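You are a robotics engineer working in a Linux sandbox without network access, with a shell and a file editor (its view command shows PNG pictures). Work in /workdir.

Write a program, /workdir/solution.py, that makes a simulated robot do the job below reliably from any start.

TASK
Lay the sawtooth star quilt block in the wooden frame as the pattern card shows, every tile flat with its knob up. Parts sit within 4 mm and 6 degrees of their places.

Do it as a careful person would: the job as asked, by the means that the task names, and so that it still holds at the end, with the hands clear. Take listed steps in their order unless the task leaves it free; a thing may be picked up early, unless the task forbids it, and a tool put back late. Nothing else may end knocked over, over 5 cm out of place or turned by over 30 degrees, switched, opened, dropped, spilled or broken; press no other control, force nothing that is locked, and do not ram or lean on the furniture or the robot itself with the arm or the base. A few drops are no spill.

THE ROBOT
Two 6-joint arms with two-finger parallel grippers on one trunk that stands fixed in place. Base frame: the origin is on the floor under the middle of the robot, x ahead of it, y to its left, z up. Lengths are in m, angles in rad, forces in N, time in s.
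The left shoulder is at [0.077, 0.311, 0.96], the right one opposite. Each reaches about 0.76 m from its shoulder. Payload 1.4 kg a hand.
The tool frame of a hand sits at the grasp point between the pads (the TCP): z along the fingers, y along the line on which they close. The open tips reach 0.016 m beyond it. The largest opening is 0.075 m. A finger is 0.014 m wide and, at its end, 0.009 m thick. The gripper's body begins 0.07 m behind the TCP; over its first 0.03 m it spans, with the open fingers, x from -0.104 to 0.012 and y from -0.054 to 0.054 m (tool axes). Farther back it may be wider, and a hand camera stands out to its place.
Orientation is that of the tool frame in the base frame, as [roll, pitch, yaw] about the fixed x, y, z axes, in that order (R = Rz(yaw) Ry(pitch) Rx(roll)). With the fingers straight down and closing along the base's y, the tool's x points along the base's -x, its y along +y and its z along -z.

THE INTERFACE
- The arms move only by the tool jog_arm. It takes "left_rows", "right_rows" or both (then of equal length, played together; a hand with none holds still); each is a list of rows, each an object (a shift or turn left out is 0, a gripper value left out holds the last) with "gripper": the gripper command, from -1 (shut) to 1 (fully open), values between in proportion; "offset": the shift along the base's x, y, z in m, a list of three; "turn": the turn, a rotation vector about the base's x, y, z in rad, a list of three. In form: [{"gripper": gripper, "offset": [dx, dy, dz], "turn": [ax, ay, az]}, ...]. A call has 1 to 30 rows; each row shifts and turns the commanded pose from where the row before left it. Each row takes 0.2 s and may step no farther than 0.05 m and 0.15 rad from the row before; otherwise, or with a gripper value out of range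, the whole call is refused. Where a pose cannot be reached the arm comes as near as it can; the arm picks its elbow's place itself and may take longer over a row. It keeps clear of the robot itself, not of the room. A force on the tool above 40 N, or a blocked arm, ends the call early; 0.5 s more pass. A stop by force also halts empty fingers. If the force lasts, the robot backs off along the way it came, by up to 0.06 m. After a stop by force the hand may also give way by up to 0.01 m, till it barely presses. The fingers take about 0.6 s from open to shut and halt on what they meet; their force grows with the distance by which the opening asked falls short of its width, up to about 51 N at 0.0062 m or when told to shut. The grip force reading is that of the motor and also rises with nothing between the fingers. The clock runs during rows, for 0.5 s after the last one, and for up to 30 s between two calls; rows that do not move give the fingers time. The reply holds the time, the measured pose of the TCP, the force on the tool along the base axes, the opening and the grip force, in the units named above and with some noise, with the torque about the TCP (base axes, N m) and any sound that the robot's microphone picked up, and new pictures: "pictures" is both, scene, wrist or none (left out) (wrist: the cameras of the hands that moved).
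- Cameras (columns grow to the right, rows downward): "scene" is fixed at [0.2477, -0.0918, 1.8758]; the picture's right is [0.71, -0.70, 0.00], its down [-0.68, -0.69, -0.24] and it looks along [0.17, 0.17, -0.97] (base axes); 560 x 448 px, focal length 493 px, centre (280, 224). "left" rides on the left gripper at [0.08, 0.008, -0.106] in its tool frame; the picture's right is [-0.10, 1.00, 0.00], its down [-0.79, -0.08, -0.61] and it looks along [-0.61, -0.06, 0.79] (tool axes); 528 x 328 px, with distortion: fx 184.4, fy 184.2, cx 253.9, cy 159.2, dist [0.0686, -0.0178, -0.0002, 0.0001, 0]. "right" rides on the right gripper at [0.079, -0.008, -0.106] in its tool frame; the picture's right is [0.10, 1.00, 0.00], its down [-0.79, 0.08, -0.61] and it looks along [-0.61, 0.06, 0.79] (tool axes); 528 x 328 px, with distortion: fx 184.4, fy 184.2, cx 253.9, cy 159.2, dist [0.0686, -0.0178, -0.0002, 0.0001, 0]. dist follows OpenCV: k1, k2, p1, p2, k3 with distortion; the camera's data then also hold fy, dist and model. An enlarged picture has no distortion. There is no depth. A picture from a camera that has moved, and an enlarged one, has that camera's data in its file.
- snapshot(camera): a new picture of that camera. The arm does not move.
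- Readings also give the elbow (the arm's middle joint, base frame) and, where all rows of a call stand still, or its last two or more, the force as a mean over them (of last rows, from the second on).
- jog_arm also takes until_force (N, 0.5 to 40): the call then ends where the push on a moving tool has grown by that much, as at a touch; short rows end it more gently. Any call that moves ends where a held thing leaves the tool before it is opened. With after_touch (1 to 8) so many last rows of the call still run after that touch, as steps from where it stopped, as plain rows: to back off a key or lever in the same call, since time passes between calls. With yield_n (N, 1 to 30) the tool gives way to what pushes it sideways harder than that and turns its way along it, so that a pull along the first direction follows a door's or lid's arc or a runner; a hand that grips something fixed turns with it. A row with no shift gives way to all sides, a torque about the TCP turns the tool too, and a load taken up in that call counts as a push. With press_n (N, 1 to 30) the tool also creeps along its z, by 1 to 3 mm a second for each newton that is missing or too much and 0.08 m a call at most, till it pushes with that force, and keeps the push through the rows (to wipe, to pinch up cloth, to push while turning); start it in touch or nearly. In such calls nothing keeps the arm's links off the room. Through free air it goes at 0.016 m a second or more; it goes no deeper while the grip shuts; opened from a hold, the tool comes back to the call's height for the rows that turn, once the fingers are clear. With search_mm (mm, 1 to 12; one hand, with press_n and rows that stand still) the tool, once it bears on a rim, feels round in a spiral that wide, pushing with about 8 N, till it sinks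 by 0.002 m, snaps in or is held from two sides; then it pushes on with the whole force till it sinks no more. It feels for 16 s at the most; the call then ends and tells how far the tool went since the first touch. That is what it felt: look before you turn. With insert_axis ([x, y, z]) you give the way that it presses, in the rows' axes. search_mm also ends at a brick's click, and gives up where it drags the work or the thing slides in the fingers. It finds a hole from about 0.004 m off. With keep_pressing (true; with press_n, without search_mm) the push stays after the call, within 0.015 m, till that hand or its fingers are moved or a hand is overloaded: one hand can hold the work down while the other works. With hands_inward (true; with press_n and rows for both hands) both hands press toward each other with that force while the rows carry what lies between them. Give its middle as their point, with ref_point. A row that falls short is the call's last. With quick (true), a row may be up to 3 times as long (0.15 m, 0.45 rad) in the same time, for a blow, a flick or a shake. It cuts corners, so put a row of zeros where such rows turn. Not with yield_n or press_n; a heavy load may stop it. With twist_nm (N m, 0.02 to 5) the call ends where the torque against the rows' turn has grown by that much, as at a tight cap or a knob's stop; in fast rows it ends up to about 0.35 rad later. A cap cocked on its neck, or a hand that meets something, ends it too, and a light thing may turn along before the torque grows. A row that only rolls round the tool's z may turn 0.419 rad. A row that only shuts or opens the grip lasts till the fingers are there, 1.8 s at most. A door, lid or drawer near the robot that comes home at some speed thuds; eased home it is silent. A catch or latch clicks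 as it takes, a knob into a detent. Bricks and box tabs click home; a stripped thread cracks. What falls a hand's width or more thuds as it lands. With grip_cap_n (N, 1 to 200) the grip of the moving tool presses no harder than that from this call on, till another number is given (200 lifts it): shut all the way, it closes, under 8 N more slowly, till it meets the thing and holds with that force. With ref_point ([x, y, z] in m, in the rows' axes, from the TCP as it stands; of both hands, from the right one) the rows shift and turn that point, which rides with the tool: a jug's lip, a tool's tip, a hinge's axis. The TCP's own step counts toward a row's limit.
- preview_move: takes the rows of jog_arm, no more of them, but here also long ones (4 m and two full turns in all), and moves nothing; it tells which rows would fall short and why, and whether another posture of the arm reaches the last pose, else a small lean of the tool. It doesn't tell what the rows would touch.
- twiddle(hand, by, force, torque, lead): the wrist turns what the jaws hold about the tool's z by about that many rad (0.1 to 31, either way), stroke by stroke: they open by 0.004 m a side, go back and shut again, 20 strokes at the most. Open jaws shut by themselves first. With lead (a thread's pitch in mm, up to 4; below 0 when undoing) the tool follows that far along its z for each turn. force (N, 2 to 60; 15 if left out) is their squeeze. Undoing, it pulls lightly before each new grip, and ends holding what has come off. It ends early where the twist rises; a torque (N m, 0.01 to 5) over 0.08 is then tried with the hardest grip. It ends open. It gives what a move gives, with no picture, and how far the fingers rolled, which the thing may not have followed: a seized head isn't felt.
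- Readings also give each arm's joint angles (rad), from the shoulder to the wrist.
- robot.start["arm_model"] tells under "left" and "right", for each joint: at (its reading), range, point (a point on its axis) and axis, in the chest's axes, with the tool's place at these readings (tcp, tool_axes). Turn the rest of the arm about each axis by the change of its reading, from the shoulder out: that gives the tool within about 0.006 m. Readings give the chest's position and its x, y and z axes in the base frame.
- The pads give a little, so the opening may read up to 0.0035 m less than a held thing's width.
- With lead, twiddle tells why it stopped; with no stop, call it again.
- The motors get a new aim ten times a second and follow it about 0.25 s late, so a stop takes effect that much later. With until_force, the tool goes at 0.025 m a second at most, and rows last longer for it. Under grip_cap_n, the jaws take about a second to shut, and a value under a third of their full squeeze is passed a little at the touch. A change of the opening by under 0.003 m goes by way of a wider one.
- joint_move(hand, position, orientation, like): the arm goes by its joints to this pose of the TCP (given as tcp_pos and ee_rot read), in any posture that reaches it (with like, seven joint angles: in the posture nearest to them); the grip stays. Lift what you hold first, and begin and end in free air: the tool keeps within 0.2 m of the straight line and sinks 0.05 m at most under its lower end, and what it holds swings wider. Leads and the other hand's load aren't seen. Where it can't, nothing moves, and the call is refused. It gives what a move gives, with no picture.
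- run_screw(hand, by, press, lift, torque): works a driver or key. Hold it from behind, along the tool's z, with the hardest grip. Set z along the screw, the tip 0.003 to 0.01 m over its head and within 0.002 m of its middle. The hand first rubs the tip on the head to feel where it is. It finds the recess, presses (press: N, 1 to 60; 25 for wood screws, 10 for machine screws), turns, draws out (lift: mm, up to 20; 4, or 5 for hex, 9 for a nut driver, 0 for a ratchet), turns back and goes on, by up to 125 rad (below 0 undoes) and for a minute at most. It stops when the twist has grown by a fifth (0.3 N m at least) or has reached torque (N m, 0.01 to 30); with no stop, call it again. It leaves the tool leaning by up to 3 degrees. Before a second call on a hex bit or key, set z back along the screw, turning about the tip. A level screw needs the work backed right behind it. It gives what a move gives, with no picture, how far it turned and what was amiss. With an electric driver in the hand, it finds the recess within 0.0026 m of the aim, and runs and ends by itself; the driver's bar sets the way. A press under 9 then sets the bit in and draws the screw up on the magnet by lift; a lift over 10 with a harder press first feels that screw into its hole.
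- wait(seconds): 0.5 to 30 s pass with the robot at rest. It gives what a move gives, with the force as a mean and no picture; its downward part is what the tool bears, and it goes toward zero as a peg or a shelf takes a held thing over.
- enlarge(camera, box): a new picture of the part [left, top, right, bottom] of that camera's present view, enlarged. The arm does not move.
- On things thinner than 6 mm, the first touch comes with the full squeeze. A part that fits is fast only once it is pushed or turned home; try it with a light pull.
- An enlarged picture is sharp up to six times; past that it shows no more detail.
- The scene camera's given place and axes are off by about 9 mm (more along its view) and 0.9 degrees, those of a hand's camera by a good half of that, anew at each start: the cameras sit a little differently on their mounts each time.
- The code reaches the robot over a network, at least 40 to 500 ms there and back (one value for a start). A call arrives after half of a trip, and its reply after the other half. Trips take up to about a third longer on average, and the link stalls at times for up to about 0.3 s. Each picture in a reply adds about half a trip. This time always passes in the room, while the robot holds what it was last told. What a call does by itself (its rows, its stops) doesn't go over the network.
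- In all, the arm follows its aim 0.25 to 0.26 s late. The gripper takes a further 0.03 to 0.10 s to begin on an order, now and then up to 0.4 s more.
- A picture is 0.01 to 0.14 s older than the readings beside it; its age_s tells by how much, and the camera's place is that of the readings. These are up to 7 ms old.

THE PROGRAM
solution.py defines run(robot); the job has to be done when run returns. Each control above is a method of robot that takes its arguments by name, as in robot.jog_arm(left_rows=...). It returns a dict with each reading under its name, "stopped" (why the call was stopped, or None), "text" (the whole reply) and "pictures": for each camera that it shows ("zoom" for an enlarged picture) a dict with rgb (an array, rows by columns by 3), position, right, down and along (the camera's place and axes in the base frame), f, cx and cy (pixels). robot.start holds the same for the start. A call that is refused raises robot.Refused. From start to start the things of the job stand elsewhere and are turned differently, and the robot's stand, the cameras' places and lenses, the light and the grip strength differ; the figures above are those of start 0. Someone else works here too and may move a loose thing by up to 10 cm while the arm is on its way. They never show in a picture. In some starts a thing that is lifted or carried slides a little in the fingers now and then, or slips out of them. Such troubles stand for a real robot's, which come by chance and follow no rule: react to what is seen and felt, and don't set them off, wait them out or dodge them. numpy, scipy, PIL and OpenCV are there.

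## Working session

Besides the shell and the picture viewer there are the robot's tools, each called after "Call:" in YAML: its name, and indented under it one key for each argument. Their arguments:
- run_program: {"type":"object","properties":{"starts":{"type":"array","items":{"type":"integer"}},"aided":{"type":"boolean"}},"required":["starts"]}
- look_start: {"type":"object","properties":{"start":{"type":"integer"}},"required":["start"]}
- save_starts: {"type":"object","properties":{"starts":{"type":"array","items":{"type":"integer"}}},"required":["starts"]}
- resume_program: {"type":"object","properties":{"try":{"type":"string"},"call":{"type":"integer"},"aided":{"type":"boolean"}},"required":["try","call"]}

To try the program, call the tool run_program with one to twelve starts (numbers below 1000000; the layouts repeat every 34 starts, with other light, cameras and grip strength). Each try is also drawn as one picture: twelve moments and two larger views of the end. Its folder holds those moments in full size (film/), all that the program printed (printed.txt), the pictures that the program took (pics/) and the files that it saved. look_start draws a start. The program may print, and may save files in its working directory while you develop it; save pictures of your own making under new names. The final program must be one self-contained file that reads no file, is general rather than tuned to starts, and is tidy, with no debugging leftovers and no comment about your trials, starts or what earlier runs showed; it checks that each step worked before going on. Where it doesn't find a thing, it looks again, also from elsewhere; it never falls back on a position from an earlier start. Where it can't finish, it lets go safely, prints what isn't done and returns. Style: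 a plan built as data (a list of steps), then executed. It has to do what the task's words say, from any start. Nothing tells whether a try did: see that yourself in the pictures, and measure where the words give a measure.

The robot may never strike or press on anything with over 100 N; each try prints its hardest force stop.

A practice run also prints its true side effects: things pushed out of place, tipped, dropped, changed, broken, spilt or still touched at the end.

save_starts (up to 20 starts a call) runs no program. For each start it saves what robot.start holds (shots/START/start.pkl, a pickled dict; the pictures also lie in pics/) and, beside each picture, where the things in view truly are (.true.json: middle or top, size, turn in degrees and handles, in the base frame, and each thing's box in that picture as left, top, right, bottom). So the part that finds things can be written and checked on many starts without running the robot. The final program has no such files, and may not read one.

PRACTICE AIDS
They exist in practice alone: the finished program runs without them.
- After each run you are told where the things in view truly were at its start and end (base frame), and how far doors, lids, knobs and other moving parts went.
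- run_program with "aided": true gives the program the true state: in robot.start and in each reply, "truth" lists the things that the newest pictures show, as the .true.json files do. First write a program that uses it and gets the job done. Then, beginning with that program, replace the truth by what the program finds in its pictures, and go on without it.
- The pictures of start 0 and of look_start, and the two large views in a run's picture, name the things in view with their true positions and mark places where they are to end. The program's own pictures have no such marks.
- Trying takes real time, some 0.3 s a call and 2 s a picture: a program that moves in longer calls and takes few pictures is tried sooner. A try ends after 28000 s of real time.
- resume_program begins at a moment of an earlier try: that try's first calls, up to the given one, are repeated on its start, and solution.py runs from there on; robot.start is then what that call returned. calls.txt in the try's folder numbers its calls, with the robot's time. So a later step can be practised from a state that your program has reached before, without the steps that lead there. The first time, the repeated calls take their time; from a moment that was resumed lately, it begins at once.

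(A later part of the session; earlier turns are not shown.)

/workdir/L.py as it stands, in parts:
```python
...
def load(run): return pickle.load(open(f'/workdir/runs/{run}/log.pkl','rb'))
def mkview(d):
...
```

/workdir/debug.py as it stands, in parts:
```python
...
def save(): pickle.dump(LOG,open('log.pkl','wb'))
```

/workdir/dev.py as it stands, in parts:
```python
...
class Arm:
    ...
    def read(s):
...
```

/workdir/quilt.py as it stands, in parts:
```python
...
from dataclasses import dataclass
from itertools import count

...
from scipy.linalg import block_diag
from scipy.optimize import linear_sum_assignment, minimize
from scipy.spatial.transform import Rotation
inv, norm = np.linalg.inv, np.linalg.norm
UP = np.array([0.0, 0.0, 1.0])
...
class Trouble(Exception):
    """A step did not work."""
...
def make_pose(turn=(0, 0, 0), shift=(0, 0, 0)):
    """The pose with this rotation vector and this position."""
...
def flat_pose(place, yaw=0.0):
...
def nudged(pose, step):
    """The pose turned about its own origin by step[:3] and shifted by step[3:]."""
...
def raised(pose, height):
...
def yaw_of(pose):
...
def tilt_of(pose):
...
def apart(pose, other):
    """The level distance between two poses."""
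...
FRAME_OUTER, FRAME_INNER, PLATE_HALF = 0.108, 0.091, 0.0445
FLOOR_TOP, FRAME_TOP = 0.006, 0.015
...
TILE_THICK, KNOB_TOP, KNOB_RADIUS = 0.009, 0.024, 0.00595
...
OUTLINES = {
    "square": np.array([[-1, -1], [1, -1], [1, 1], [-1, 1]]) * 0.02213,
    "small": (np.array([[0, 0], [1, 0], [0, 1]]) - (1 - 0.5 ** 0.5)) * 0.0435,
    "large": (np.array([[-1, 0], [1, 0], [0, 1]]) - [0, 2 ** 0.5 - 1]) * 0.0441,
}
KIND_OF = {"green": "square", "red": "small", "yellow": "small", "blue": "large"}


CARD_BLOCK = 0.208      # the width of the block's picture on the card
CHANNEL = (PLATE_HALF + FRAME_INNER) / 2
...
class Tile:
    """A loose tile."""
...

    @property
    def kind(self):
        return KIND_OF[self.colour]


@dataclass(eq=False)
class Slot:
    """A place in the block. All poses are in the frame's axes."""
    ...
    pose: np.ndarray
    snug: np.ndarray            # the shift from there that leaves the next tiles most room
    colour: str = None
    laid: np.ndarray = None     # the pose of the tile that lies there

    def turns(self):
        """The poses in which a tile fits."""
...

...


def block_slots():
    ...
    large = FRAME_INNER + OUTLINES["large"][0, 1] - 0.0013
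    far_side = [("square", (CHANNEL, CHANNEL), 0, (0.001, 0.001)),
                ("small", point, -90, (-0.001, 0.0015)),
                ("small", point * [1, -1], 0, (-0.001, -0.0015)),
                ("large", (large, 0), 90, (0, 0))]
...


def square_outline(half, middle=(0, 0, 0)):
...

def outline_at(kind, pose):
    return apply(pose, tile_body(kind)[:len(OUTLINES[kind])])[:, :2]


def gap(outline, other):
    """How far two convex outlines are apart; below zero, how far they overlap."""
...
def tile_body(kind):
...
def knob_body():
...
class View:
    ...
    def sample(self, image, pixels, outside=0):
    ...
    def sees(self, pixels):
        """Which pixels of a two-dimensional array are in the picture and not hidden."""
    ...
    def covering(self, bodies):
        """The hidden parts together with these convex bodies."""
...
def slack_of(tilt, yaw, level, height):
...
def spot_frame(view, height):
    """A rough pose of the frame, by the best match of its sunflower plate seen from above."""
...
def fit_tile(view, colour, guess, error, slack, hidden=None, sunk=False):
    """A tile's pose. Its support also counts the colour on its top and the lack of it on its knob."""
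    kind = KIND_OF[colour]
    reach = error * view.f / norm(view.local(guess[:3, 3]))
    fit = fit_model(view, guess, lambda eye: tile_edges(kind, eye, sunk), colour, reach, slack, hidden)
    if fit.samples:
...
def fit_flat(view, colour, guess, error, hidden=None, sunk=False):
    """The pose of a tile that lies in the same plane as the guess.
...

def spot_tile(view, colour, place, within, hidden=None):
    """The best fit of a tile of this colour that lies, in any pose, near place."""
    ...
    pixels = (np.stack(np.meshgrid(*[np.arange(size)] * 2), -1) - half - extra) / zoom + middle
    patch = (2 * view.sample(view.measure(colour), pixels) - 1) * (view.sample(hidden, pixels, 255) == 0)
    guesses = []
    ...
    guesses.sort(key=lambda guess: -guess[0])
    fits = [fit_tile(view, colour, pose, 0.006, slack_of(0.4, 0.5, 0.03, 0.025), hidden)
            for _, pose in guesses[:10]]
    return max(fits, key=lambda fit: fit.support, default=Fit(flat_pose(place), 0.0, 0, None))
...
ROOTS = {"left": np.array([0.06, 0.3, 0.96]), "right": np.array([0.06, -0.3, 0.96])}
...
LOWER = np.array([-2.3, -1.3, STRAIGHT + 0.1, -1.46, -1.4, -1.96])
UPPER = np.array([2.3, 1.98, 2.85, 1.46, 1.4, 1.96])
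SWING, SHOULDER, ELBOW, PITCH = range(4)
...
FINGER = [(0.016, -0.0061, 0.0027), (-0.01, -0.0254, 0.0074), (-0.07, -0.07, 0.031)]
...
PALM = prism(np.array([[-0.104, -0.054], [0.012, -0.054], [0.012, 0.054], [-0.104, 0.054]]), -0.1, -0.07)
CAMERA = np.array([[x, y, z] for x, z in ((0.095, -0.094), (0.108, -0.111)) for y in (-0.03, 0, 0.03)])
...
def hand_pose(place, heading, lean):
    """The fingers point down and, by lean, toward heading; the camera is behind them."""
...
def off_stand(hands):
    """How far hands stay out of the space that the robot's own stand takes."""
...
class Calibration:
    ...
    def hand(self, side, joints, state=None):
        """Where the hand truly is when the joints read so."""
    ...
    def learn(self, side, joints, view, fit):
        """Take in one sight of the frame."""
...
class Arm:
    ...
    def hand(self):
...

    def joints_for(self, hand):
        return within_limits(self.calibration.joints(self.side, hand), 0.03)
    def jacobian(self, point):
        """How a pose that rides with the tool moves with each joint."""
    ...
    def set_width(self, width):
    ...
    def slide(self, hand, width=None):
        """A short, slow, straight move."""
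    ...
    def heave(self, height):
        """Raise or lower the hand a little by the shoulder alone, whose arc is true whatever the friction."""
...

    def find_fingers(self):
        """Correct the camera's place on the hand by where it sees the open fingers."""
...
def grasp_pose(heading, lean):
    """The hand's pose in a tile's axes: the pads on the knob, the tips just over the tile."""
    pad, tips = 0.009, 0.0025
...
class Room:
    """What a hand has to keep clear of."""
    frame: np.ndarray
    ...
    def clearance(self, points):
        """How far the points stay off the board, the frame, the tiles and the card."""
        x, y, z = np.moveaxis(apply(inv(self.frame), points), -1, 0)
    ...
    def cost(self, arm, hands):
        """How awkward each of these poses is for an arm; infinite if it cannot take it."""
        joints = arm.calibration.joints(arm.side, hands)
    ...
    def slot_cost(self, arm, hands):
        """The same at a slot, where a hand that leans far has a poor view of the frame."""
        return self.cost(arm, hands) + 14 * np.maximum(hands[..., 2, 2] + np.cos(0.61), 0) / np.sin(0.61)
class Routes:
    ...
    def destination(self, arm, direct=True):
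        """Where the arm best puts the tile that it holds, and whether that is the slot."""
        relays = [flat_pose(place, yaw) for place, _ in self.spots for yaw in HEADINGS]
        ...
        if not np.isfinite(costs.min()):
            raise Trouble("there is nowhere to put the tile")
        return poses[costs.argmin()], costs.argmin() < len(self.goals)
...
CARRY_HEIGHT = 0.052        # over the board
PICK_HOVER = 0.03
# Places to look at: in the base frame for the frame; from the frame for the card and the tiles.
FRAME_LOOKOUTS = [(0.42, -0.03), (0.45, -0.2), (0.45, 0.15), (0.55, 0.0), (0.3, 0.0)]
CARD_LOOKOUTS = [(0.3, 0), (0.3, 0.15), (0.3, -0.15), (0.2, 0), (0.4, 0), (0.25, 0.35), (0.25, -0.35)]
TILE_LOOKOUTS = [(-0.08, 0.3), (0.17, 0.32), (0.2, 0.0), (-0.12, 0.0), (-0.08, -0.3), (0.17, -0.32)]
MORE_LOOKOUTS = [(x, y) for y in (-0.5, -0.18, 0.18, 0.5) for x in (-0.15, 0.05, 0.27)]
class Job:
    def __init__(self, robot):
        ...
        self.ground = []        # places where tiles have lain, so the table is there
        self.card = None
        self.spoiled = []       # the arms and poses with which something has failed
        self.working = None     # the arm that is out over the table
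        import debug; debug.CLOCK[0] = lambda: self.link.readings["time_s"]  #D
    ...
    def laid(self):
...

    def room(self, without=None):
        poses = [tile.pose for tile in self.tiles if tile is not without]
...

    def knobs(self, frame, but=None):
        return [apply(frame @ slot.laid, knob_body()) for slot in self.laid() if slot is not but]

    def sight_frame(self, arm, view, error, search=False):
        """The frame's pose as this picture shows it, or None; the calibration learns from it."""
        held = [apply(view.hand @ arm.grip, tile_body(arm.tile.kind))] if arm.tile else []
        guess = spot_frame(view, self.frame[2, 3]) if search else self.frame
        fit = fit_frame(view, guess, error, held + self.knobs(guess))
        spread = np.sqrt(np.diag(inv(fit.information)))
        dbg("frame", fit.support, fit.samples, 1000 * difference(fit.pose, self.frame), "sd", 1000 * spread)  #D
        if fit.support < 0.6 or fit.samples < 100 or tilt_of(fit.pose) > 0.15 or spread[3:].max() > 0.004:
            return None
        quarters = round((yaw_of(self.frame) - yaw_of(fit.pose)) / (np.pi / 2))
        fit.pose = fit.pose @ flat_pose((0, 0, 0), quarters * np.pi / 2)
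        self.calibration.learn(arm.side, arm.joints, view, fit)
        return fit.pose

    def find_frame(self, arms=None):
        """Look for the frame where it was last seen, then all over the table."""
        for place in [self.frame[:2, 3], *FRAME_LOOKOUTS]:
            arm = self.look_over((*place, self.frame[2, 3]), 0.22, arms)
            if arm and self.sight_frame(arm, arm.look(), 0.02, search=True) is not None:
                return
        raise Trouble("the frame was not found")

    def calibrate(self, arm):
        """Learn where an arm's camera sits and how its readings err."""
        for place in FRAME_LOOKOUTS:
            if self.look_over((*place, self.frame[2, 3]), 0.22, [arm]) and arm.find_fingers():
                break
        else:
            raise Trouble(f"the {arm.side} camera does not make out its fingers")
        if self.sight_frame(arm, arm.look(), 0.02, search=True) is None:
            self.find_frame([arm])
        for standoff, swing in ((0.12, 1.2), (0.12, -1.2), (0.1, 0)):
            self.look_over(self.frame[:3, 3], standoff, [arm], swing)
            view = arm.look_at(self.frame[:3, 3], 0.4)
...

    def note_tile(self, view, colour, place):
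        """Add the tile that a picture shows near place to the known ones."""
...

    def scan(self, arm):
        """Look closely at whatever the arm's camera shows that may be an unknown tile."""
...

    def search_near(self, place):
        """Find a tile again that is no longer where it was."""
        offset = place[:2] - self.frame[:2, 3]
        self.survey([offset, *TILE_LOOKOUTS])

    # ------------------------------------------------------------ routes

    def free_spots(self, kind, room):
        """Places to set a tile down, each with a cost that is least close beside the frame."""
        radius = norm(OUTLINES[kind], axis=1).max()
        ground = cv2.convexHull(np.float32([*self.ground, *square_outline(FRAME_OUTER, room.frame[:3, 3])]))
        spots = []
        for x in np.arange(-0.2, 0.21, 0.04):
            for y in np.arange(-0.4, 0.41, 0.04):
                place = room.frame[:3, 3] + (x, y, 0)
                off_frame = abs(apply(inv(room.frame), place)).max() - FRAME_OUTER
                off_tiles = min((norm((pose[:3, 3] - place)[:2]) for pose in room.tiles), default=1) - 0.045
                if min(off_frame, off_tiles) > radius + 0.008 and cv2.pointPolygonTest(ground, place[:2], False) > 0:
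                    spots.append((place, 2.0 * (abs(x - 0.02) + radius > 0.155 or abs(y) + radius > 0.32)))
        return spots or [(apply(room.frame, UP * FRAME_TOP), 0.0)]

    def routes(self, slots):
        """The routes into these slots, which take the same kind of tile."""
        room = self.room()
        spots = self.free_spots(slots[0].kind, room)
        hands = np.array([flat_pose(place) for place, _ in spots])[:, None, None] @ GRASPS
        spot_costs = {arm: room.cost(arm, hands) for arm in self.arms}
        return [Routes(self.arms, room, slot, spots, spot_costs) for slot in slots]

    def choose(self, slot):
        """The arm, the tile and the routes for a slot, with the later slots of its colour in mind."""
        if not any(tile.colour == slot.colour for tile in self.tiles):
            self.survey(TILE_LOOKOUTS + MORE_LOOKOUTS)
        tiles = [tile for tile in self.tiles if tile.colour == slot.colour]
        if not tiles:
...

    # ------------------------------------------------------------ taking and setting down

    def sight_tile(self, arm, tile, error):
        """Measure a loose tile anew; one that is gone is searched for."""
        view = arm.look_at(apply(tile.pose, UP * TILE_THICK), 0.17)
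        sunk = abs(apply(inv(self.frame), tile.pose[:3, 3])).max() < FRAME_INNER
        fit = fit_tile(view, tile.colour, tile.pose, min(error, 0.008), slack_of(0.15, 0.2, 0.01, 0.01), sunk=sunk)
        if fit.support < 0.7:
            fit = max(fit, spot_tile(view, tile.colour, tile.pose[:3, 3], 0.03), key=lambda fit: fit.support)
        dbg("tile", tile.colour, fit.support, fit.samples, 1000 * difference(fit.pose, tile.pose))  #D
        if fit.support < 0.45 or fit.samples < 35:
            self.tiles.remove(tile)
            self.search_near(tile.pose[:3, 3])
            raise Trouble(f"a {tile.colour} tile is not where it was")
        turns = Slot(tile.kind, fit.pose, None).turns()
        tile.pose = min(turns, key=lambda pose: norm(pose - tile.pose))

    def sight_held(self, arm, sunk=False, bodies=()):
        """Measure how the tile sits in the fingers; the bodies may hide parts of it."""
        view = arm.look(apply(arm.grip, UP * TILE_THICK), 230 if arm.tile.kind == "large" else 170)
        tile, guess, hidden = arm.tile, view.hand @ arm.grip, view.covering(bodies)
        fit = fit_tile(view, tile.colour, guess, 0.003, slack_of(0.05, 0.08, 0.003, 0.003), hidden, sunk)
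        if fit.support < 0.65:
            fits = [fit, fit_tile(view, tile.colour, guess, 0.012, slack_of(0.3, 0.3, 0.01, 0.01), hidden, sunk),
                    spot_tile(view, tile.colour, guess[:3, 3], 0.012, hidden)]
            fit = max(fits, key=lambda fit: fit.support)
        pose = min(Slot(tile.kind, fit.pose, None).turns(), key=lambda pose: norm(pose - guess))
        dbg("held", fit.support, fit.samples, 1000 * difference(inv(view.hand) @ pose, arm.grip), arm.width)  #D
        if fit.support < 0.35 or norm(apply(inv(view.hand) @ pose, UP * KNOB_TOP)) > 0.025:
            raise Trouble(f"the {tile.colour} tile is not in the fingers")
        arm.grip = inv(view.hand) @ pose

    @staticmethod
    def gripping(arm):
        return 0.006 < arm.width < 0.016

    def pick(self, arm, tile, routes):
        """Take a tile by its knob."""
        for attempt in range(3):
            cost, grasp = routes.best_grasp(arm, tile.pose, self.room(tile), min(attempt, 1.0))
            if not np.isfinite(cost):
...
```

```bash
cd /workdir; cat > t45.py <<'E'
from L import *
for run,i,col in [('013_start0',32,'green'),('013_start0',44,'red'),('013_start3',46,'red'),('013_start7',35,'green'),('013_start7',71,'blue'),('013_start7',74,'blue')]:
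    V=load(run)['views']; print(run,i)
    F0=None
    for j in (i-1,i,i+1):
        a=V[j]; v=mkview(a)
        fr=fit_frame(v,a['frame'],0.007,[apply(a['frame'],prism(ring(8)[:,:2]*0.03,0.015,0.024))])
        F0=fr.pose if F0 is None else F0
        k=apply(inv(F0)@v.hand,(0,0,0.009))
        sp=spot_tile(v,col,apply(F0,(k[0],k[1],FRAME_TOP)),0.01)
        print('  t %.1f age %.2f w %.1f'%(a['time'],a['picture'].get('age_s',-1),a['width']*1000),'hand',1000*difference(a['hand'],V[i-1]['hand']),'frame %.2f %d'%(fr.support,fr.samples),1000*difference(fr.pose,F0),'tile',1000*(inv(F0)@sp.pose)[:3,3])
E
OMP_NUM_THREADS=1 python3 t45.py; grep -n "plate" -B12 -A12 runs/013_start0/solution.py | sed -n '/def test/,/dbg("plate/p' | tail -32
```

```text
013_start0 32
  t 136.4 age 0.03 w 30.1 hand [0. 0. 0. 0. 0. 0.] frame 0.92 290 [0. 0. 0. 0. 0. 0.] tile [-7.45  2.04 15.2 ]
  t 136.4 age 0.03 w 30.1 hand [-1.19  3.6   3.86 -3.47  1.41 -2.23] frame 0.91 213 [-0.25  4.1   3.57 -3.87  1.54 -2.05] tile [-11.04   3.48  13.05]
  t 136.4 age 0.03 w 30.1 hand [-1.19  3.6   3.86 -3.47  1.41 -2.23] frame 0.83 163 [ 1.31  4.11  3.42 -3.99  1.66 -1.88] tile [-10.94   3.44  13.09]
013_start0 44
  t 175.8 age 0.02 w 30.2 hand [0. 0. 0. 0. 0. 0.] frame 0.91 258 [0. 0. 0. 0. 0. 0.] tile [-4.38 -1.89 15.06]
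  t 175.8 age 0.04 w 30.2 hand [-0.52  0.1   0.12 -1.33 -1.43 -0.56] frame 0.95 196 [-0.48  0.24  1.16 -1.43 -1.5  -0.45] tile [-5.72 -3.37 14.62]
  t 175.8 age 0.03 w 30.2 hand [-0.52  0.1   0.12 -1.33 -1.43 -0.56] frame 0.84 134 [-1.65  0.73  1.43 -1.49 -1.58 -0.35] tile [-6.07 -3.75 14.91]
013_start3 46
  t 196.7 age 0.04 w 30.4 hand [0. 0. 0. 0. 0. 0.] frame 0.93 289 [0. 0. 0. 0. 0. 0.] tile [-0.86  0.79 14.58]
  t 196.7 age 0.02 w 30.4 hand [ 0.17  0.72 -1.39 -0.81 -0.39 -0.33] frame 0.97 200 [-0.62  0.93 -2.94 -0.92 -0.5  -0.26] tile [-2.1  -0.21 14.58]
  t 196.7 age 0.04 w 30.4 hand [ 0.17  0.72 -1.39 -0.81 -0.39 -0.33] frame 0.91 134 [-2.42  1.87 -3.99 -1.01 -0.69 -0.06] tile [-2.16 -0.44 14.88]
013_start7 35
  t 156.5 age 0.05 w 30.2 hand [0. 0. 0. 0. 0. 0.] frame 0.96 271 [0. 0. 0. 0. 0. 0.] tile [-0.95  0.06 14.96]
  t 156.5 age 0.02 w 30.2 hand [ 0.51  2.   -1.85 -0.96 -0.95 -0.57] frame 0.94 192 [ 0.59  1.98 -1.23 -1.   -1.05 -0.51] tile [-1.95 -0.9  14.46]
  t 156.5 age 0.03 w 30.2 hand [ 0.51  2.   -1.85 -0.96 -0.95 -0.57] frame 0.88 119 [ 0.66  4.92 -1.41 -1.02 -1.11 -0.45] tile [-1.95 -0.91 14.34]
013_start7 71
  t 319.6 age 0.05 w 30.3 hand [0. 0. 0. 0. 0. 0.] frame 0.89 283 [0. 0. 0. 0. 0. 0.] tile [-2.62 -0.15 15.01]
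  t 319.6 age 0.03 w 30.3 hand [ 0.18  0.66  2.29 -0.98  0.74 -1.26] frame 0.87 226 [ 1.43  1.15  4.1  -1.02  0.84 -1.15] tile [-4.07  0.76 13.89]
  t 319.6 age 0.03 w 30.3 hand [ 0.18  0.66  2.29 -0.98  0.74 -1.26] frame 0.80 185 [ 0.86  1.05  2.85 -1.06  0.8  -1.09] tile [-3.93  0.73 14.05]
013_start7 74
  t 323.3 age 0.03 w 30.3 hand [0. 0. 0. 0. 0. 0.] frame 0.89 288 [0. 0. 0. 0. 0. 0.] tile [-2.94 -0.06 15.05]
  t 323.3 age 0.05 w 30.3 hand [ 0.58  0.16 -0.12  0.    0.05 -0.08] frame 0.87 228 [ 1.53  0.56  1.62 -0.02  0.13  0.07] tile [-2.99  0.05 15.07]
  t 323.3 age 0.04 w 30.3 hand [ 0.58  0.16 -0.12  0.    0.05 -0.08] frame 0.78 186 [ 0.65  0.3   0.63 -0.01  0.07  0.03] tile [-2.87  0.03 15.18]
```

```bash
cd /workdir; cat > src/e_routes.py <<'E'
# ---------------------------------------------------------------- choosing grasps and routes

HEADINGS = np.arange(24) * np.pi / 12
LEANS = np.radians([-20, -10, 0, 6, 12, 18, 24, 30, 35, 40, 44, 47])
OPENING = 0.03          # of the fingers about a knob
PAD = make_pose(shift=(0, 0, 0.009))    # where the fingers hold a knob, in the tool frame
RELAY_COST = 2.5        # of setting a tile down on its way, to take it anew
HARDEST_GRASP = 5.5     # a tile that costs more to grasp is first swept nearer
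STROKE = np.array([0.07, 0, 0])         # of a sweep, in the tool frame; it also slants inward


def grasp_pose(heading, lean):
    """The hand's pose in a tile's axes: the pads on the knob, the tips just over the tile."""
    tips = (FINGER[0][0] - PAD[2, 3]) * np.cos(lean) + FINGER_NEAR * abs(np.sin(lean))
    return hand_pose((0, 0, TILE_THICK + 0.0025 + tips), heading, lean) @ inv(PAD)


def swept(hands, share):
    """Where hands that sweep a knob stand after this share of their stroke."""
    across = hands[..., :3, :3] @ STROKE
    outward = hands[..., :3, 2] * [1, 1, 0]
    moved = hands.copy()
    moved[..., :3, 3] += share * (across - 0.2 * norm(STROKE) * outward / norm(outward, axis=-1, keepdims=True))
    return moved


GRASPS = np.array([[grasp_pose(heading, lean) for lean in LEANS] for heading in HEADINGS])
BULK = np.vstack([CAMERA, *np.linspace(PALM[4:], np.roll(PALM[4:], 1, 0), 3, endpoint=False)])
TIPS = np.array([(x, sign * (OPENING / 2 + thick / 2), z) for z, far, thick in FINGER[:2]
                 for x in (far, FINGER_NEAR) for sign in (1, -1)])


@dataclass
class Room:
    """What a hand has to keep clear of."""
    frame: np.ndarray
    card: np.ndarray
    tiles: list         # their poses
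    spoiled: list       # the arms and poses with which something has failed

    def clearance(self, points):
        """How far the points stay off the board, the frame, the tiles and the card."""
        x, y, z = np.moveaxis(apply(inv(self.frame), points), -1, 0)
        clear = np.minimum(z, np.maximum(np.maximum(abs(x), abs(y)) - FRAME_OUTER, z - FRAME_TOP))
        for pose in self.tiles:
            off = points - pose[:3, 3]
            clear = np.minimum(clear, np.maximum(norm(off[..., :2], axis=-1) - 0.025, off[..., 2] - KNOB_TOP))
        if self.card is not None:
            x, y, z = np.moveaxis(apply(inv(self.card), points), -1, 0)
            clear = np.minimum(clear, np.max([abs(y) - 1.4 * CARD_BLOCK, x - 0.8 * CARD_BLOCK, z], 0))
        return clear

    def cost(self, arm, hands):
        """How awkward each of these poses is for an arm; infinite if it cannot take it."""
        joints = arm.calibration.joints(arm.side, hands)
        easy = np.clip(joints, LOWER + [0.3, 0.2, 0.75, 0.3, 0.3, 0.3], UPPER - 0.3)
        cost = 6 * ((joints - easy) ** 2).sum(-1) + joints[..., 4:] ** 2 @ [0.6, 0.06] + 3 * (1 + hands[..., 2, 2])
        cost[((joints < LOWER) | (joints > UPPER)).any(-1)] = np.inf
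        reached = np.isfinite(cost)
        hands = hands[reached]
        axes, places = np.swapaxes(hands[:, :3, :3], 1, 2), hands[:, None, :3, 3]
        clear = np.minimum(self.clearance(BULK @ axes + places).min(-1), off_stand(hands))
        crowding = np.where(clear > 0.002, 2 * np.maximum(1 - clear / 0.03, 0) ** 2, np.inf)
        for pose in self.tiles:
            off = TIPS @ axes + places - apply(pose, UP * KNOB_TOP)
            crowding += 2 * ((norm(off[..., :2], axis=-1) < KNOB_RADIUS + 0.006) & (off[..., 2] < 0.003)).any(-1)
        for other, pose in self.spoiled:
            if other is arm:
                crowding += 1.5 * np.exp(-norm((hands - pose) * [2, 2, 2, 25], axis=(1, 2)) ** 2)
        cost[reached] += crowding
        return cost

    def slot_cost(self, arm, hands):
        """The same at a slot, where a hand that leans far has a poor view of the frame."""
        return self.cost(arm, hands) + 14 * np.maximum(hands[..., 2, 2] + np.cos(0.61), 0) / np.sin(0.61)

    def grasp_cost(self, arms, pose):
        return min(self.cost(arm, pose @ GRASPS).min() for arm in arms)

    def sweeps(self, arm, pose, side):
        """The poses from which the shut fingers sweep a knob to the left (side 1) or right, and their costs.

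        The hand is rolled on its side, where it reaches farther; the more it slants, the more the knob goes inward."""
        x, y, _ = pose[:3, 3] - ROOTS[arm.side]
        slants = np.array([0, 0.15, 0.3])
        rolled = make_pose((0, 0, side * np.pi / 2), (0, 0, -FINGER[0][0]))
        hands = np.array([[flat_pose(apply(pose, UP * TILE_THICK), np.arctan2(y, x) + side * slant)
                           @ hand_pose((0.007, -side * 0.021, 0.005), 0, lean) @ rolled
                           for slant in slants] for lean in np.radians([25, 35, 40, 45, 48, 51, 54, 57])])
        return hands, np.max([self.cost(arm, swept(hands, share)) for share in (0, 0.5, 1)], 0) - 3 * slants

    def sweep_side(self, arms, pose):
        """To which side a tile has the shortest way to a place where it can be grasped."""
        def remoteness(shift):
            moved = make_pose(shift=(0, shift, 0)) @ pose
            reach = min(norm((moved[:3, 3] - root)[:2]) for root in ROOTS.values())
            return min(self.grasp_cost(arms, moved), 100 * reach) + 8 * abs(shift)

        return np.sign(min(np.arange(-0.275, 0.3, 0.05), key=remoteness))


class Routes:
    """The least costs of getting a tile into a slot.

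    It goes in from the first of the spots, the frame's plate; the others serve on the way there."""

    def __init__(self, arms, room, slot, spots):
        self.room = room
        self.goals = room.frame @ np.array(slot.turns())
        self.rests = np.array([[flat_pose(place, yaw) for yaw in HEADINGS] for place, _ in spots])
        self.inserting = {arm: room.slot_cost(arm, self.goals[:, None, None] @ GRASPS).min(0) for arm in arms}
        turned = (np.arange(len(HEADINGS))[:, None] + np.arange(len(HEADINGS))) % len(HEADINGS)
        # Costs by spot, the tile's yaw, the grasp's heading and its lean.
        at_spots = {arm: room.cost(arm, self.rests[:, :1, None] @ GRASPS)[:, turned] for arm in arms}
        relays = RELAY_COST + np.array([[extra] for _, extra in spots])
        self.carrying = {arm: np.full(GRASPS.shape[:2], np.inf) for arm in arms}
        for _ in range(3):
            self.lying = np.min([(at_spots[arm] + self.carrying[arm]).min((2, 3)) for arm in arms], 0)
            self.lying[0] = np.min([(at_spots[arm][0] + self.onward(arm, True)).min((1, 2)) for arm in arms], 0)
            self.lying += relays
            self.carrying = {arm: (at_spots[arm] + self.lying[..., None, None]).min((0, 1)) for arm in arms}

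    def onward(self, arm, from_plate):
        """The cost of the rest of the way, by the grasp with which an arm takes the tile."""
        return np.minimum(self.carrying[arm], self.inserting[arm]) if from_plate else self.carrying[arm]

    def destination(self, arm, may_insert, plate_free):
        """Where the arm best puts the tile that it holds, and whether that is the slot."""
        inserting = self.room.slot_cost(arm, self.goals @ inv(arm.grip)) + (0 if may_insert else np.inf)
        resting = self.room.cost(arm, self.rests @ inv(arm.grip)) + np.minimum(self.lying, 100)
        resting[0] += 0 if plate_free else 1000
        costs = np.r_[inserting, resting.ravel()]
        if not np.isfinite(costs.min()):
            raise Trouble("there is nowhere to put the tile")
        best = costs.argmin()
        return [*self.goals, *self.rests.reshape(-1, 4, 4)][best], best < len(self.goals)


E
python3 - <<'E'
p='/workdir/src/b_things.py'; s=open(p).read()
s=s.replace('''    snug: np.ndarray            # the shift from there that leaves the next tiles most room
    colour: str = None
    laid: np.ndarray = None     # the pose of the tile that lies there
''','''    snug: np.ndarray = None     # the push from there that leaves the next tiles most room
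    colour: str = None
    laid: np.ndarray = None     # the pose of the tile that lies there
    moves: int = 0              # how many have been spent on filling it
''')
s=s.replace('''0, (0.001, 0.001)),
                ("small", point, -90, (-0.001, 0.0015)),
                ("small", point * [1, -1], 0, (-0.001, -0.0015)),''','''0, (0.0017, 0.0017)),
                ("small", point, -90, (-0.0012, 0.0026)),
                ("small", point * [1, -1], 0, (-0.0012, -0.0026)),''')
s=s.replace('''KIND_OF = {"green": "square", "red": "small", "yellow": "small", "blue": "large"}


CARD''','''KIND_OF = {"green": "square", "red": "small", "yellow": "small", "blue": "large"}
CARD''')
s=s.replace('''def outline_at(kind, pose):
    return apply(pose, tile_body(kind)[:len(OUTLINES[kind])])[:, :2]
''','''def underside(kind, pose):
    """The lower corners of a tile at this pose."""
    return apply(pose, tile_body(kind)[:len(OUTLINES[kind])])
''')
open(p,'w').write(s)

p='/workdir/src/f_job.py'; s=open(p).read()
head=s[:s.index('    # ------------------------------------------------------------ routes')]
head=head.replace('''PICK_HOVER = 0.03
''','''PICK_HOVER = 0.03
LINE_UP_HEIGHT = 0.005      # of a tile over the frame's rim
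MOVES_PER_SLOT = 18
DODGES = 0.0007 * np.array([[0, 0, 0], [1, 1, 0], [-1, -1, 0], [1, -1, 0]])    # for a tile that does not go in
''')
head=head.replace('''        self.card = None
        self.spoiled''','''        self.card = None
        self.doubted = []       # the slots whose tiles may have been pushed
        self.spoiled''')
head=head.replace('''    def room(self, without=None):''','''    def in_frame(self, pose):
        return abs(apply(inv(self.frame), pose[:3, 3])[:2]).max() < FRAME_OUTER

    def on_plate(self, pose):
        return apart(pose, self.frame) < 0.03 and tilt_of(pose) < 0.13

    def room(self, without=None):''')
old=head[head.index('    def knobs(self'):head.index('    def find_frame')]
head=head.replace(old,'''    def knobs(self, frame, but=None):
        return [apply(frame @ slot.laid, knob_body()) for slot in self.laid() if slot is not but]

    def sight_frame(self, arm, view, error, search=False):
        """The frame's pose as this picture shows it, or None. The calibration and the view learn from it."""
        guess = spot_frame(view, self.frame[2, 3]) if search else self.frame
        loose = [(tile, tile.pose) for tile in self.tiles] + ([(arm.tile, view.hand @ arm.grip)] if arm.tile else [])
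        bodies = [apply(pose, part) for tile, pose in loose if self.in_frame(pose)
                  for part in (tile_body(tile.kind), knob_body())]
        fit = fit_frame(view, guess, error, bodies + self.knobs(guess))
        spread = np.sqrt(np.diag(inv(fit.information)))
        dbg("frame", fit.support, fit.samples, 1000 * difference(fit.pose, self.frame), "sd", 1000 * spread)  #D
        if fit.support < 0.6 or fit.samples < 100 or tilt_of(fit.pose) > 0.15 or spread[3:].max() > 0.004:
            return None
        quarters = round((yaw_of(self.frame) - yaw_of(fit.pose)) / (np.pi / 2))
        fit.pose = fit.pose @ flat_pose((0, 0, 0), quarters * np.pi / 2)
        self.calibration.learn(arm.side, arm.joints, view, fit)
        change = arm.hand @ inv(view.hand)
        view.hand, view.camera = arm.hand, change @ view.camera
        return change @ fit.pose

    def sight_over_frame(self, arm):
        """A picture from close over the frame, and the frame's pose in it."""
        expected = inv(arm.hand) @ self.frame
        view = arm.look((0.008, 0, 0.026), 320)
        frame = self.sight_frame(arm, view, 0.007)
        if frame is None:
            view = arm.look()
            frame = self.sight_frame(arm, view, 0.025)
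        if frame is None:
            self.find_frame([arm])
        if frame is None or apart(frame, arm.hand @ expected) > 0.015:
            raise Trouble("the frame is not where it was")
        return view, frame

''')
old=head[head.index('    def note_tile'):head.index('    def scan(')]
head=head.replace(old,'''    def sunk(self, pose):
        """Whether a loose tile may lie down between the frame's rim and its plate."""
        return self.in_frame(pose) and apart(pose, self.frame) > PLATE_HALF

    def note_tile(self, view, colour, place):
        """Add the tile that a picture shows near place to the known ones."""
        fit = spot_tile(view, colour, place - UP * 0.005, 0.03, self.sunk(flat_pose(place)))
        height = fit.pose[2, 3] - self.frame[2, 3]
        dbg("spot", colour, fit.support, fit.samples, fit.pose[:3, 3] * 1000, np.degrees(tilt_of(fit.pose)), np.degrees(yaw_of(fit.pose)))  #D
        if fit.support < 0.45 or fit.samples < 45 or not -0.035 < height < 0.05 or tilt_of(fit.pose) > 0.9:
            return
        if any(slot.colour == colour and apart(self.frame @ slot.laid, fit.pose) < 0.012 for slot in self.laid()):
            return
        self.tiles = [tile for tile in self.tiles if tile.colour != colour or apart(tile.pose, fit.pose) > 0.02]
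        self.tiles.append(Tile(colour, fit.pose))
        self.ground.append(fit.pose[:2, 3])

''')
old=head[head.index('    def search_near'):]
head=head.replace(old,'''    def search_near(self, place):
        """Find a tile again that is no longer where it was. On the sunflower, a yellow one makes no patch."""
        self.survey([place[:2] - self.frame[:2, 3]])
        arm = self.missing("yellow") > 0 and self.look_over(self.frame[:3, 3], 0.12)
        if arm:
            plate = apply(self.frame, UP * (FRAME_TOP + 0.005))
            self.note_tile(arm.look_at(plate, 0.2), "yellow", plate)
        self.survey()

    def sight_tile(self, arm, tile, error):
        """Measure a loose tile anew; one that is gone is searched for.

        On the plate, whose height the same picture tells, the measure is exact."""
        view, frame = None, None
        if self.on_plate(tile.pose):
            view, frame = self.sight_over_frame(arm)
        view = view or arm.look_at(apply(tile.pose, UP * TILE_THICK), 0.17)
        sunk = self.sunk(tile.pose)
        fit = fit_tile(view, tile.colour, tile.pose, min(error, 0.008), slack_of(0.15, 0.2, 0.01, 0.01), sunk=sunk)
        if fit.support < 0.62:
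            other = spot_tile(view, tile.colour, tile.pose[:3, 3], 0.03 + error, sunk)
            fit = other if other.support > fit.support + 0.05 and tilt_of(other.pose) < 0.9 else fit
        dbg("tile", tile.colour, fit.support, fit.samples, 1000 * difference(fit.pose, tile.pose))  #D
        if frame is not None and self.on_plate(fit.pose):
            seat = inv(frame) @ fit.pose
            fit = fit_flat(view, tile.colour, frame @ flat_pose((*seat[:2, 3], FRAME_TOP), yaw_of(seat)), 0.003)
            dbg("plate", fit.support, fit.samples, 1000 * difference(inv(frame) @ fit.pose, seat))  #D
        if fit.support < 0.4 or fit.samples < 35:
            self.tiles.remove(tile)
            self.search_near(tile.pose[:3, 3])
            raise Trouble(f"a {tile.colour} tile is not where it was")
        tile.pose = min(Slot(tile.kind, fit.pose).turns(), key=lambda pose: norm(pose - tile.pose))

''')
tail='''    # ------------------------------------------------------------ taking and setting down

    def free_spots(self, kind, room):
        """Places to set a tile down, the plate first, each with a cost that is least close to the frame."""
        radius = norm(OUTLINES[kind], axis=1).max()
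        ground = cv2.convexHull(np.float32([*self.ground, *square_outline(FRAME_OUTER, room.frame[:3, 3])]))
        spots = [(apply(room.frame, UP * FRAME_TOP), 0.0)]
        for x, y in product(np.arange(-0.2, 0.21, 0.04), np.arange(-0.4, 0.41, 0.04)):
            place = room.frame[:3, 3] + (x, y, 0)
            off_frame = abs(apply(inv(room.frame), place)).max() - FRAME_OUTER
            off_tiles = min((norm((pose[:3, 3] - place)[:2]) for pose in room.tiles), default=1) - 0.045
            if min(off_frame, off_tiles) > radius + 0.008 and cv2.pointPolygonTest(ground, place[:2], False) > 0:
                spots.append((place, 2.0 * (abs(x - 0.02) + radius > 0.155 or abs(y) + radius > 0.32)))
        return spots

    def routes(self, tile, slot=None):
        """The routes of a tile into this slot or, if it is of another colour, into its own next one."""
        own = [other for other in self.slots if other.colour == tile.colour]
        slot = slot if slot in own else min(own, key=lambda other: other.laid is not None)
        room = self.room(tile if self.in_frame(tile.pose) else None)
        return Routes(self.arms, room, slot, self.free_spots(tile.kind, room))

    def grasps(self, arm, tile, routes):
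        """The poses in which an arm might take a tile, and the cost of the whole way from each."""
        hands = tile.pose @ GRASPS
        return hands, self.room(tile).cost(arm, hands) + routes.onward(arm, self.on_plate(tile.pose))

    def approach(self, arm, tile, options, width):
        """Bring the hand to the cheapest of the poses at a tile that options() lists with their costs."""
        for attempt in range(4):
            hands, costs = options()
            costs = costs + min(attempt, 1) * norm(hands[..., :3, :3] - arm.hand[:3, :3], axis=(-1, -2))
            if not np.isfinite(costs.min()):
                raise Trouble(f"the {arm.side} arm cannot get at the {tile.colour} tile")
            grasp = inv(tile.pose) @ hands.reshape(-1, 4, 4)[costs.argmin()]
            hover = tile.pose @ raised(grasp, PICK_HOVER)
            off = difference(hover, arm.hand)
            if attempt and norm(off[:3]) < 0.3 and norm(off[3:5]) < 0.014:
                break
            self.go(arm, hover, width)
            self.sight_tile(arm, tile, 0.015)
        else:
            self.spoiled.append((arm, tile.pose @ grasp))
            raise Trouble(f"the {arm.side} hand does not come over the {tile.colour} tile")
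        dbg("grasp", arm.side, costs.min(), np.degrees(np.pi - tilt_of(grasp)), arm.joints_for(tile.pose @ grasp))  #D
        arm.slide(tile.pose @ raised(grasp, 0.003))
        axes = (tile.pose @ flat_pose((0, 0, 0), np.arctan2(-grasp[0, 1], grasp[1, 1])))[:3, :3].T
        weights = block_diag(axes / [[0.025], [0.08], [0.08]], axes / [[0.002], [0.004], [0.0016]])
        for rounds_left in (3, 2, 1, 0):
            self.sight_tile(arm, tile, 0.005)
            goal = tile.pose @ grasp @ PAD
            error = difference(goal, arm.hand @ PAD)
            dbg("pick error", norm(weights @ error), 1000 * axes @ error[:3], 1000 * axes @ error[3:])  #D
            if norm(error[3:]) > 0.025:
                raise Trouble(f"the {tile.colour} tile has moved")
            if norm(weights @ error) < 1.4 or not rounds_left:
                return
            arm.trim(PAD, goal, weights, 3)

    def pick(self, arm, tile, routes):
        """Take a tile by its knob. Tells whether its pose in the fingers is known exactly."""
        self.approach(arm, tile, lambda: self.grasps(arm, tile, routes), OPENING)
        grip = inv(arm.hand) @ tile.pose
        arm.set_width(0.0)
        if not arm.gripping:
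            dbg("width", arm.width)  #D
            self.spoiled.append((arm, arm.hand))
            self.back_off(arm)
            raise Trouble(f"the fingers missed the knob of a {tile.colour} tile")
        self.tiles.remove(tile)
        grip[1, 3] -= apply(grip, UP * (TILE_THICK + KNOB_TOP) / 2)[1]
        arm.tile, arm.grip = tile, grip
        exact = self.on_plate(tile.pose)
        if exact:
            fit = arm.sight_held(arm.look(apply(grip, UP * TILE_THICK), 230))
            exact = fit.support > 0.4 and fit.samples > 35
            arm.grip = fit.pose if exact else grip
        arm.slide(raised(arm.hand, PICK_HOVER))
        arm.check_grip()
        return exact

    def back_off(self, arm):
        """Open the fingers and lift them off the knob."""
        arm.set_width(OPENING)
        arm.tile = arm.grip = None
        arm.slide(raised(arm.hand, PICK_HOVER + 0.005))

    def set_down(self, arm, pose):
        """Put the held tile on the plate or on a free spot."""
        tile = arm.tile
        self.go(arm, raised(pose, 0.025) @ inv(arm.grip))
        arm.check_grip()
        if self.on_plate(pose):
            seat = inv(self.frame) @ pose
            pose = self.sight_over_frame(arm)[1] @ seat
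        arm.slide(raised(pose, 0.003) @ inv(arm.grip))
        tolerances = np.array([0.1, 0.1, 0.2, 0.008, 0.008, 0.002])
        arm.trim(arm.grip, raised(pose, 0.0015), np.diag(1 / tolerances), 2, free=False)
        arm.check_grip()
        held = arm.hand @ arm.grip
        dbg("set down", 1000 * difference(held, pose))  #D
        tile.pose = flat_pose((*held[:2, 3], pose[2, 3]), yaw_of(held))
        self.tiles.append(tile)
        self.back_off(arm)
        self.sight_tile(arm, tile, 0.008)

    def let_go(self):
        """Put down a tile that is still held after a trouble; one that has left the fingers is searched for."""
        for arm in self.arms:
            if arm.tile and arm.gripping:
                arm.tile.pose = arm.hand @ arm.grip
                plate_free = not any(self.in_frame(tile.pose) for tile in self.tiles)
                self.set_down(arm, self.routes(arm.tile).destination(arm, False, plate_free)[0])
            elif arm.tile:
                place = (arm.hand @ arm.grip)[:3, 3]
                self.back_off(arm)
                self.search_near(place)

    def sweep(self, tile):
        """Push a tile that no hand can well grasp sideways and inward by its knob. Tells whether an arm could."""
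        side = self.room(tile).sweep_side(self.arms, tile.pose)

        def sweeps(arm):
            return self.room(tile).sweeps(arm, tile.pose, side)

        arm = min(self.arms, key=lambda arm: sweeps(arm)[1].min())
        dbg("sweep", tile.colour, 1000 * tile.pose[:3, 3], side, arm.side, sweeps(arm)[1].min())  #D
        if not np.isfinite(sweeps(arm)[1].min()):
            return False
        self.approach(arm, tile, lambda: sweeps(arm), 0.0)
        start = arm.hand
        arm.slide(swept(start, 1))
        tile.pose = nudged(tile.pose, 0.65 * difference(arm.hand, start) * [0, 0, 0, 1, 1, 0])
        arm.slide(raised(arm.hand, PICK_HOVER))
        self.sight_tile(arm, tile, 0.015)
        return True

    # ------------------------------------------------------------ laying a tile in the frame

    def gaps(self, kind, pose):
        """The gaps that a tile at this pose in the frame leaves to what is about it."""
        outline = underside(kind, pose)[:, :2]
        others = [underside(slot.kind, slot.laid)[:, :2] for slot in self.laid() if apart(slot.laid, pose) < 0.075]
        to_rim = FRAME_INNER - (outline @ ring(4)[:, :2].T).max(0)
        return np.r_[to_rim, [gap(outline, other) for other in [square_outline(PLATE_HALF), *others]]]

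    def roomiest(self, kind, pose):
        """The pose near this one that leaves the widest gaps."""
        def tightness(shift):
            gaps = self.gaps(kind, make_pose(shift=(*shift / 1000, 0)) @ pose)
            return np.log(np.exp(-gaps / 0.0005).sum()) + 0.15 * shift @ shift

        shift = minimize(tightness, np.zeros(2), method="Powell", options={"xtol": 0.02, "ftol": 0.001}).x
        return make_pose(shift=(*shift / 1000, 0)) @ pose

    def line_up(self, arm, entry, dodge):
        """Bring the held tile to where the shoulder's arc leads it through entry, a pose in the frame's axes.

        Gives its height over entry."""
        kind = arm.tile.kind
        for _ in range(9):
            view, frame = self.sight_over_frame(arm)
            arm.check_grip(view)
            frame = frame @ make_pose(shift=dodge)
            goal, held = frame @ entry, arm.hand @ arm.grip
            arc = arm.jacobian(arm.grip)[:, SHOULDER]
            arc /= arc[5]
            height = held[2, 3] - goal[2, 3]
            arriving = nudged(held, -arc * height)
            off, ready = difference(goal, arriving), nudged(goal, arc * LINE_UP_HEIGHT)
            room = self.gaps(kind, inv(frame) @ arriving).min()
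            lowest = underside(kind, inv(frame) @ held)[:, 2].min() - FRAME_TOP
            dbg("insert", "h", 1000 * height, 1000 * lowest, "off", 1000 * off, "room", 1000 * room)  #D
            if (height < 0.008 and norm(off[:2]) < 0.035 and norm(off[3:5]) < 0.0015
                    and room > self.gaps(kind, entry).min() - 0.00055):
                return height
            if lowest < 0.0015:
                arm.heave(LINE_UP_HEIGHT - lowest)
            elif norm(off[3:5]) > 0.02 or norm(off[:3]) > 0.15:
                self.go(arm, raised(ready, 0.02) @ inv(arm.grip))
            elif height > 0.016 or norm(off[:3]) > 0.06:
                arm.slide(raised(ready, 0.003) @ inv(arm.grip))
                continue
            along_arc = np.eye(3) - np.outer(arc[3:] - UP, UP)
            weights = block_diag(np.diag([1 / 0.022, 1 / 0.022, 1 / 0.011]), along_arc / [[0.0004], [0.0004], [0.002]])
            arm.trim(arm.grip, ready, weights)
        raise Trouble(f"the {arm.tile.colour} tile cannot be lined up")

    def sink(self, arm, height):
        """Lower the held tile, which is this high over the rim, into the frame. Gives the frame's pose once it is in."""
        for _ in range(2):
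            arm.heave(-height - 0.0045)
            frame = self.sight_over_frame(arm)[1]
            arm.check_grip()
            heights = underside(arm.tile.kind, inv(frame) @ arm.hand @ arm.grip)[:, 2] - FRAME_TOP
            dbg("sunk", 1000 * heights)  #D
            if heights.max() < -0.0012:
                return frame
            height = heights.mean()
        arm.heave(LINE_UP_HEIGHT - height)
        return None

    def insert(self, arm, slot, goal):
        """Lay the held tile in its slot; goal is its pose there, in the frame's axes."""
        entry = raised(self.roomiest(slot.kind, goal), FRAME_TOP - FLOOR_TOP)
        dbg("entry", 1000 * difference(entry, goal)[3:5], 1000 * self.gaps(slot.kind, entry).min())  #D
        self.go(arm, self.frame @ raised(entry, 0.024) @ inv(arm.grip))
        for dodge in DODGES:
            frame = self.sink(arm, self.line_up(arm, entry, dodge))
            if frame is not None:
                break
            self.doubt(slot)
        else:
            self.spoiled.append((arm, arm.hand))
            raise Trouble(f"the {slot.colour} tile does not go in")
        snug = make_pose(shift=slot.snug + UP * 0.003) @ (goal if slot.snug.any() else self.roomiest(slot.kind, goal))
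        tolerances = np.array([0.05, 0.05, 0.03, 0.0008, 0.0008, 0.002])
        arm.trim(arm.grip, frame @ snug, np.diag(1 / tolerances), 2, free=False)
        dbg("release", 1000 * difference(inv(frame) @ arm.hand @ arm.grip, goal))  #D
        slot.laid = make_pose(shift=slot.snug / 2) @ goal
        self.doubted.insert(0, slot)
        self.back_off(arm)
        if self.lies_right(slot, *self.sight_over_frame(arm)):
            self.doubted.remove(slot)

    # ------------------------------------------------------------ checking laid tiles

    def doubt(self, slot):
        """Note that the tiles about a slot have to be looked at again."""
        self.doubted += [other for other in self.laid()
                         if apart(other.pose, slot.pose) < 0.07 and other not in self.doubted]

    def lies_right(self, slot, view, frame):
        """Whether a picture shows a slot's tile flat in its place; if so, its pose is noted."""
        hidden = view.covering(self.knobs(frame, slot))
        fit = fit_tile(view, slot.colour, frame @ slot.laid, 0.004, slack_of(0.1, 0.1, 0.004, 0.004), hidden, True)
        pose = inv(frame) @ fit.pose
        dbg("judge", slot.colour, fit.support, fit.samples, 1000 * slot.error(pose))  #D
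        if fit.support < 0.45 or fit.samples < 40 or tilt_of(pose) > 0.08 or pose[2, 3] > FLOOR_TOP + 0.0045:
            return False
        flat = flat_pose((*pose[:2, 3], FLOOR_TOP), yaw_of(pose))
        fit = fit_flat(view, slot.colour, frame @ flat, 0.002, hidden, True)
        error = slot.error(inv(frame) @ fit.pose)
        dbg("laid", fit.support, 1000 * error[2:5])  #D
        if fit.support < 0.4 or abs(error[2]) > 0.08 or norm(error[3:5]) > 0.0034:
            return False
        slot.laid = inv(frame) @ fit.pose
        return True

    def inspect(self):
        """Look at the doubted tiles, if need be from several sides; one that lies wrong counts as loose again."""
        sights = []
        while self.doubted:
            slot = self.doubted[0]
            right = any(self.lies_right(slot, *sight) for sight in sights[-2:])
            for standoff, swing in ((0.07, 0), (0.055, 0.8), (0.055, -0.8)):
                arm = not right and self.look_over(apply(self.frame, slot.pose[:3, 3]), standoff, swing=swing)
                if arm:
                    sights.append(self.sight_over_frame(arm))
                    right = self.lies_right(slot, *sights[-1])
            self.doubted.remove(slot)
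            if not right:
                self.tiles.append(Tile(slot.colour, self.frame @ slot.laid))
                slot.laid = None
                self.doubt(slot)
                raise Trouble(f"a {slot.colour} tile does not lie right")

    # ------------------------------------------------------------ the steps of the plan

    def next_tiles(self, colour):
        """The tiles to choose from for a slot of this colour; what lies loose in the frame goes first."""
        inside = sorted((tile for tile in self.tiles if self.in_frame(tile.pose)),
                        key=lambda tile: (tile.colour == colour and self.on_plate(tile.pose), -tile.pose[2, 3]))
        if not inside and not any(tile.colour == colour for tile in self.tiles):
            self.survey(TILE_LOOKOUTS + MORE_LOOKOUTS)
        tiles = inside[:1] or [tile for tile in self.tiles if tile.colour == colour]
        if not tiles:
            raise Trouble(f"no {colour} tile was found")
        return tiles

    def advance(self, slot):
        """Bring a tile one stage nearer to a slot: within reach, onto the plate, or from there in."""
        tiles = self.next_tiles(slot.colour)
        routes = self.routes(tiles[0], slot)
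        cost, arm, tile = min(((self.grasps(arm, tile, routes)[1].min() + 0.3 * (arm is not self.working), arm, tile)
                               for arm in self.arms for tile in tiles), key=lambda option: option[0])
        dbg("choose", slot.colour, slot.pose[:2, 3] * 1000, cost, arm.side, tile.colour, tile.pose[:3, 3] * 1000)  #D
        if not self.in_frame(tile.pose) and self.room(tile).grasp_cost(self.arms, tile.pose) > HARDEST_GRASP:
            if self.sweep(tile):
                return
        exact = self.pick(arm, tile, routes)
        wanted = tile.colour == slot.colour and not any(self.in_frame(other.pose) for other in self.tiles)
        pose, direct = routes.destination(arm, exact and wanted, wanted)
        pose = self.frame @ inv(routes.room.frame) @ pose if direct or self.on_plate(pose) else pose
        dbg("destination", direct, pose[:3, 3] * 1000, arm.joints_for(pose @ inv(arm.grip)))  #D
        if direct:
            self.insert(arm, slot, inv(self.frame) @ pose)
        else:
            self.set_down(arm, pose)

    def lay(self, last):
        """Work till all slots up to this one are filled, starting afresh after each trouble."""
        while True:
            slots = [slot for slot in self.slots[:self.slots.index(last) + 1]
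                     if (slot.laid is None or slot in self.doubted) and slot.moves < MOVES_PER_SLOT]
            if not slots:
                return
            if self.link.readings["time_s"] > TIME_LIMIT: return  #D
            slots[0].moves += 1
            try:
                self.let_go()
                if self.doubted and not any(self.sunk(tile.pose) for tile in self.tiles):
                    self.inspect()
                else:
                    self.advance(next(slot for slot in slots + self.slots if slot.laid is None))
            except Trouble as trouble:
                print(f"Trying again: {trouble}.")
                dbg("TROUBLE", trouble)  #D

    def check_block(self):
        """Look over all laid tiles once more, and mend what is wrong."""
        self.doubted = self.laid()
        self.lay(self.slots[:LIMIT][-1])


def carry_out(step, *arguments):
    """Do a step of the plan, in up to three attempts. Tells whether it worked."""
    for _ in range(3):
        try:
            step(*arguments)
            return True
        except Trouble as trouble:
            print(f"Trouble: {trouble}.")
            dbg("TROUBLE", trouble)  #D
        finally:  #D
            save()  #D
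    return False


def run(robot):
    job = Job(robot)
    parking = [(job.park, arm) for arm in job.arms]
    plan = [*parking,
            *((job.calibrate, arm) for arm in job.arms),
            (job.read_card,),
            (job.survey,),
            *((job.lay, slot) for slot in job.slots[:LIMIT]),
            (job.check_block,)]
    for step in plan:
        if not carry_out(*step):
            break
    for step in [(job.let_go,), *parking]:
        carry_out(*step)
    unsure = [f"{slot.colour or ''} {slot.kind}".strip() for slot in job.slots
              if slot.laid is None or slot in job.doubted]
    print(f"Not laid: {', '.join(unsure)}." if unsure else "The block is laid.")
'''
open(p,'w').write(head+tail)

p='/workdir/src/a_geometry.py'; s=open(p).read()
s=s.replace("from itertools import count","from itertools import count, product").replace("import linear_sum_assignment, minimize","import minimize")
open(p,'w').write(s)

p='/workdir/src/c_vision.py'; s=open(p).read()
s=s.replace('''def spot_tile(view, colour, place, within, hidden=None):''','''def spot_tile(view, colour, place, within, sunk):''')
s=s.replace('''    kind = KIND_OF[colour]
    hidden = view.hidden if hidden is None else hidden
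    depth''','''    kind = KIND_OF[colour]
    depth''')
s=s.replace('''pixels) - 1) * (view.sample(hidden, pixels, 255) == 0)''','''pixels) - 1) * view.sees(pixels)''')
s=s.replace('''slack_of(0.4, 0.5, 0.03, 0.025), hidden)
''','''slack_of(0.4, 0.5, 0.03, 0.025), sunk=sunk)
''')
open(p,'w').write(s)

p='/workdir/src/d_arm.py'; s=open(p).read()
s=s.replace('''    def joints_for(self, hand):''','''    @property
    def gripping(self):
        """Whether the fingers stand as on a knob."""
        return 0.006 < self.width < 0.016

    def joints_for(self, hand):''')
s=s.replace('''    def find_fingers(self):''','''    def sight_held(self, view):
        """The fit of the held tile in the tool frame, taken to lie in the plane that it had."""
        fit = fit_flat(view, self.tile.colour, view.hand @ self.grip, 0.003)
        fit.pose = inv(view.hand) @ fit.pose
        dbg("held", fit.support, fit.samples, 1000 * difference(fit.pose, self.grip), self.width)  #D
        return fit

    def check_grip(self, view=None):
        """Make sure that the tile is still held and, with a picture, that it has not slid."""
        if not self.gripping:
            raise Trouble(f"the {self.tile.colour} tile has left the fingers")
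        fit = view and self.sight_held(view)
        if fit and fit.support > 0.3:
            slip = difference(fit.pose, self.grip)
            if norm(slip[:3]) > 0.035 or norm(slip[3:]) > 0.001:
                self.grip = fit.pose
                raise Trouble(f"the {self.tile.colour} tile has slid in the fingers")

    def find_fingers(self):''')
open(p,'w').write(s)
E
printf 'LIMIT = 16  #D\nTIME_LIMIT = 2600  #D\n' > src/g_dev.py; python3 build.py; python3 -c "import quilt"; python3 -m pyflakes quilt.py 2>&1 | head
```

```text
python3.13: No module named pyflakes
```

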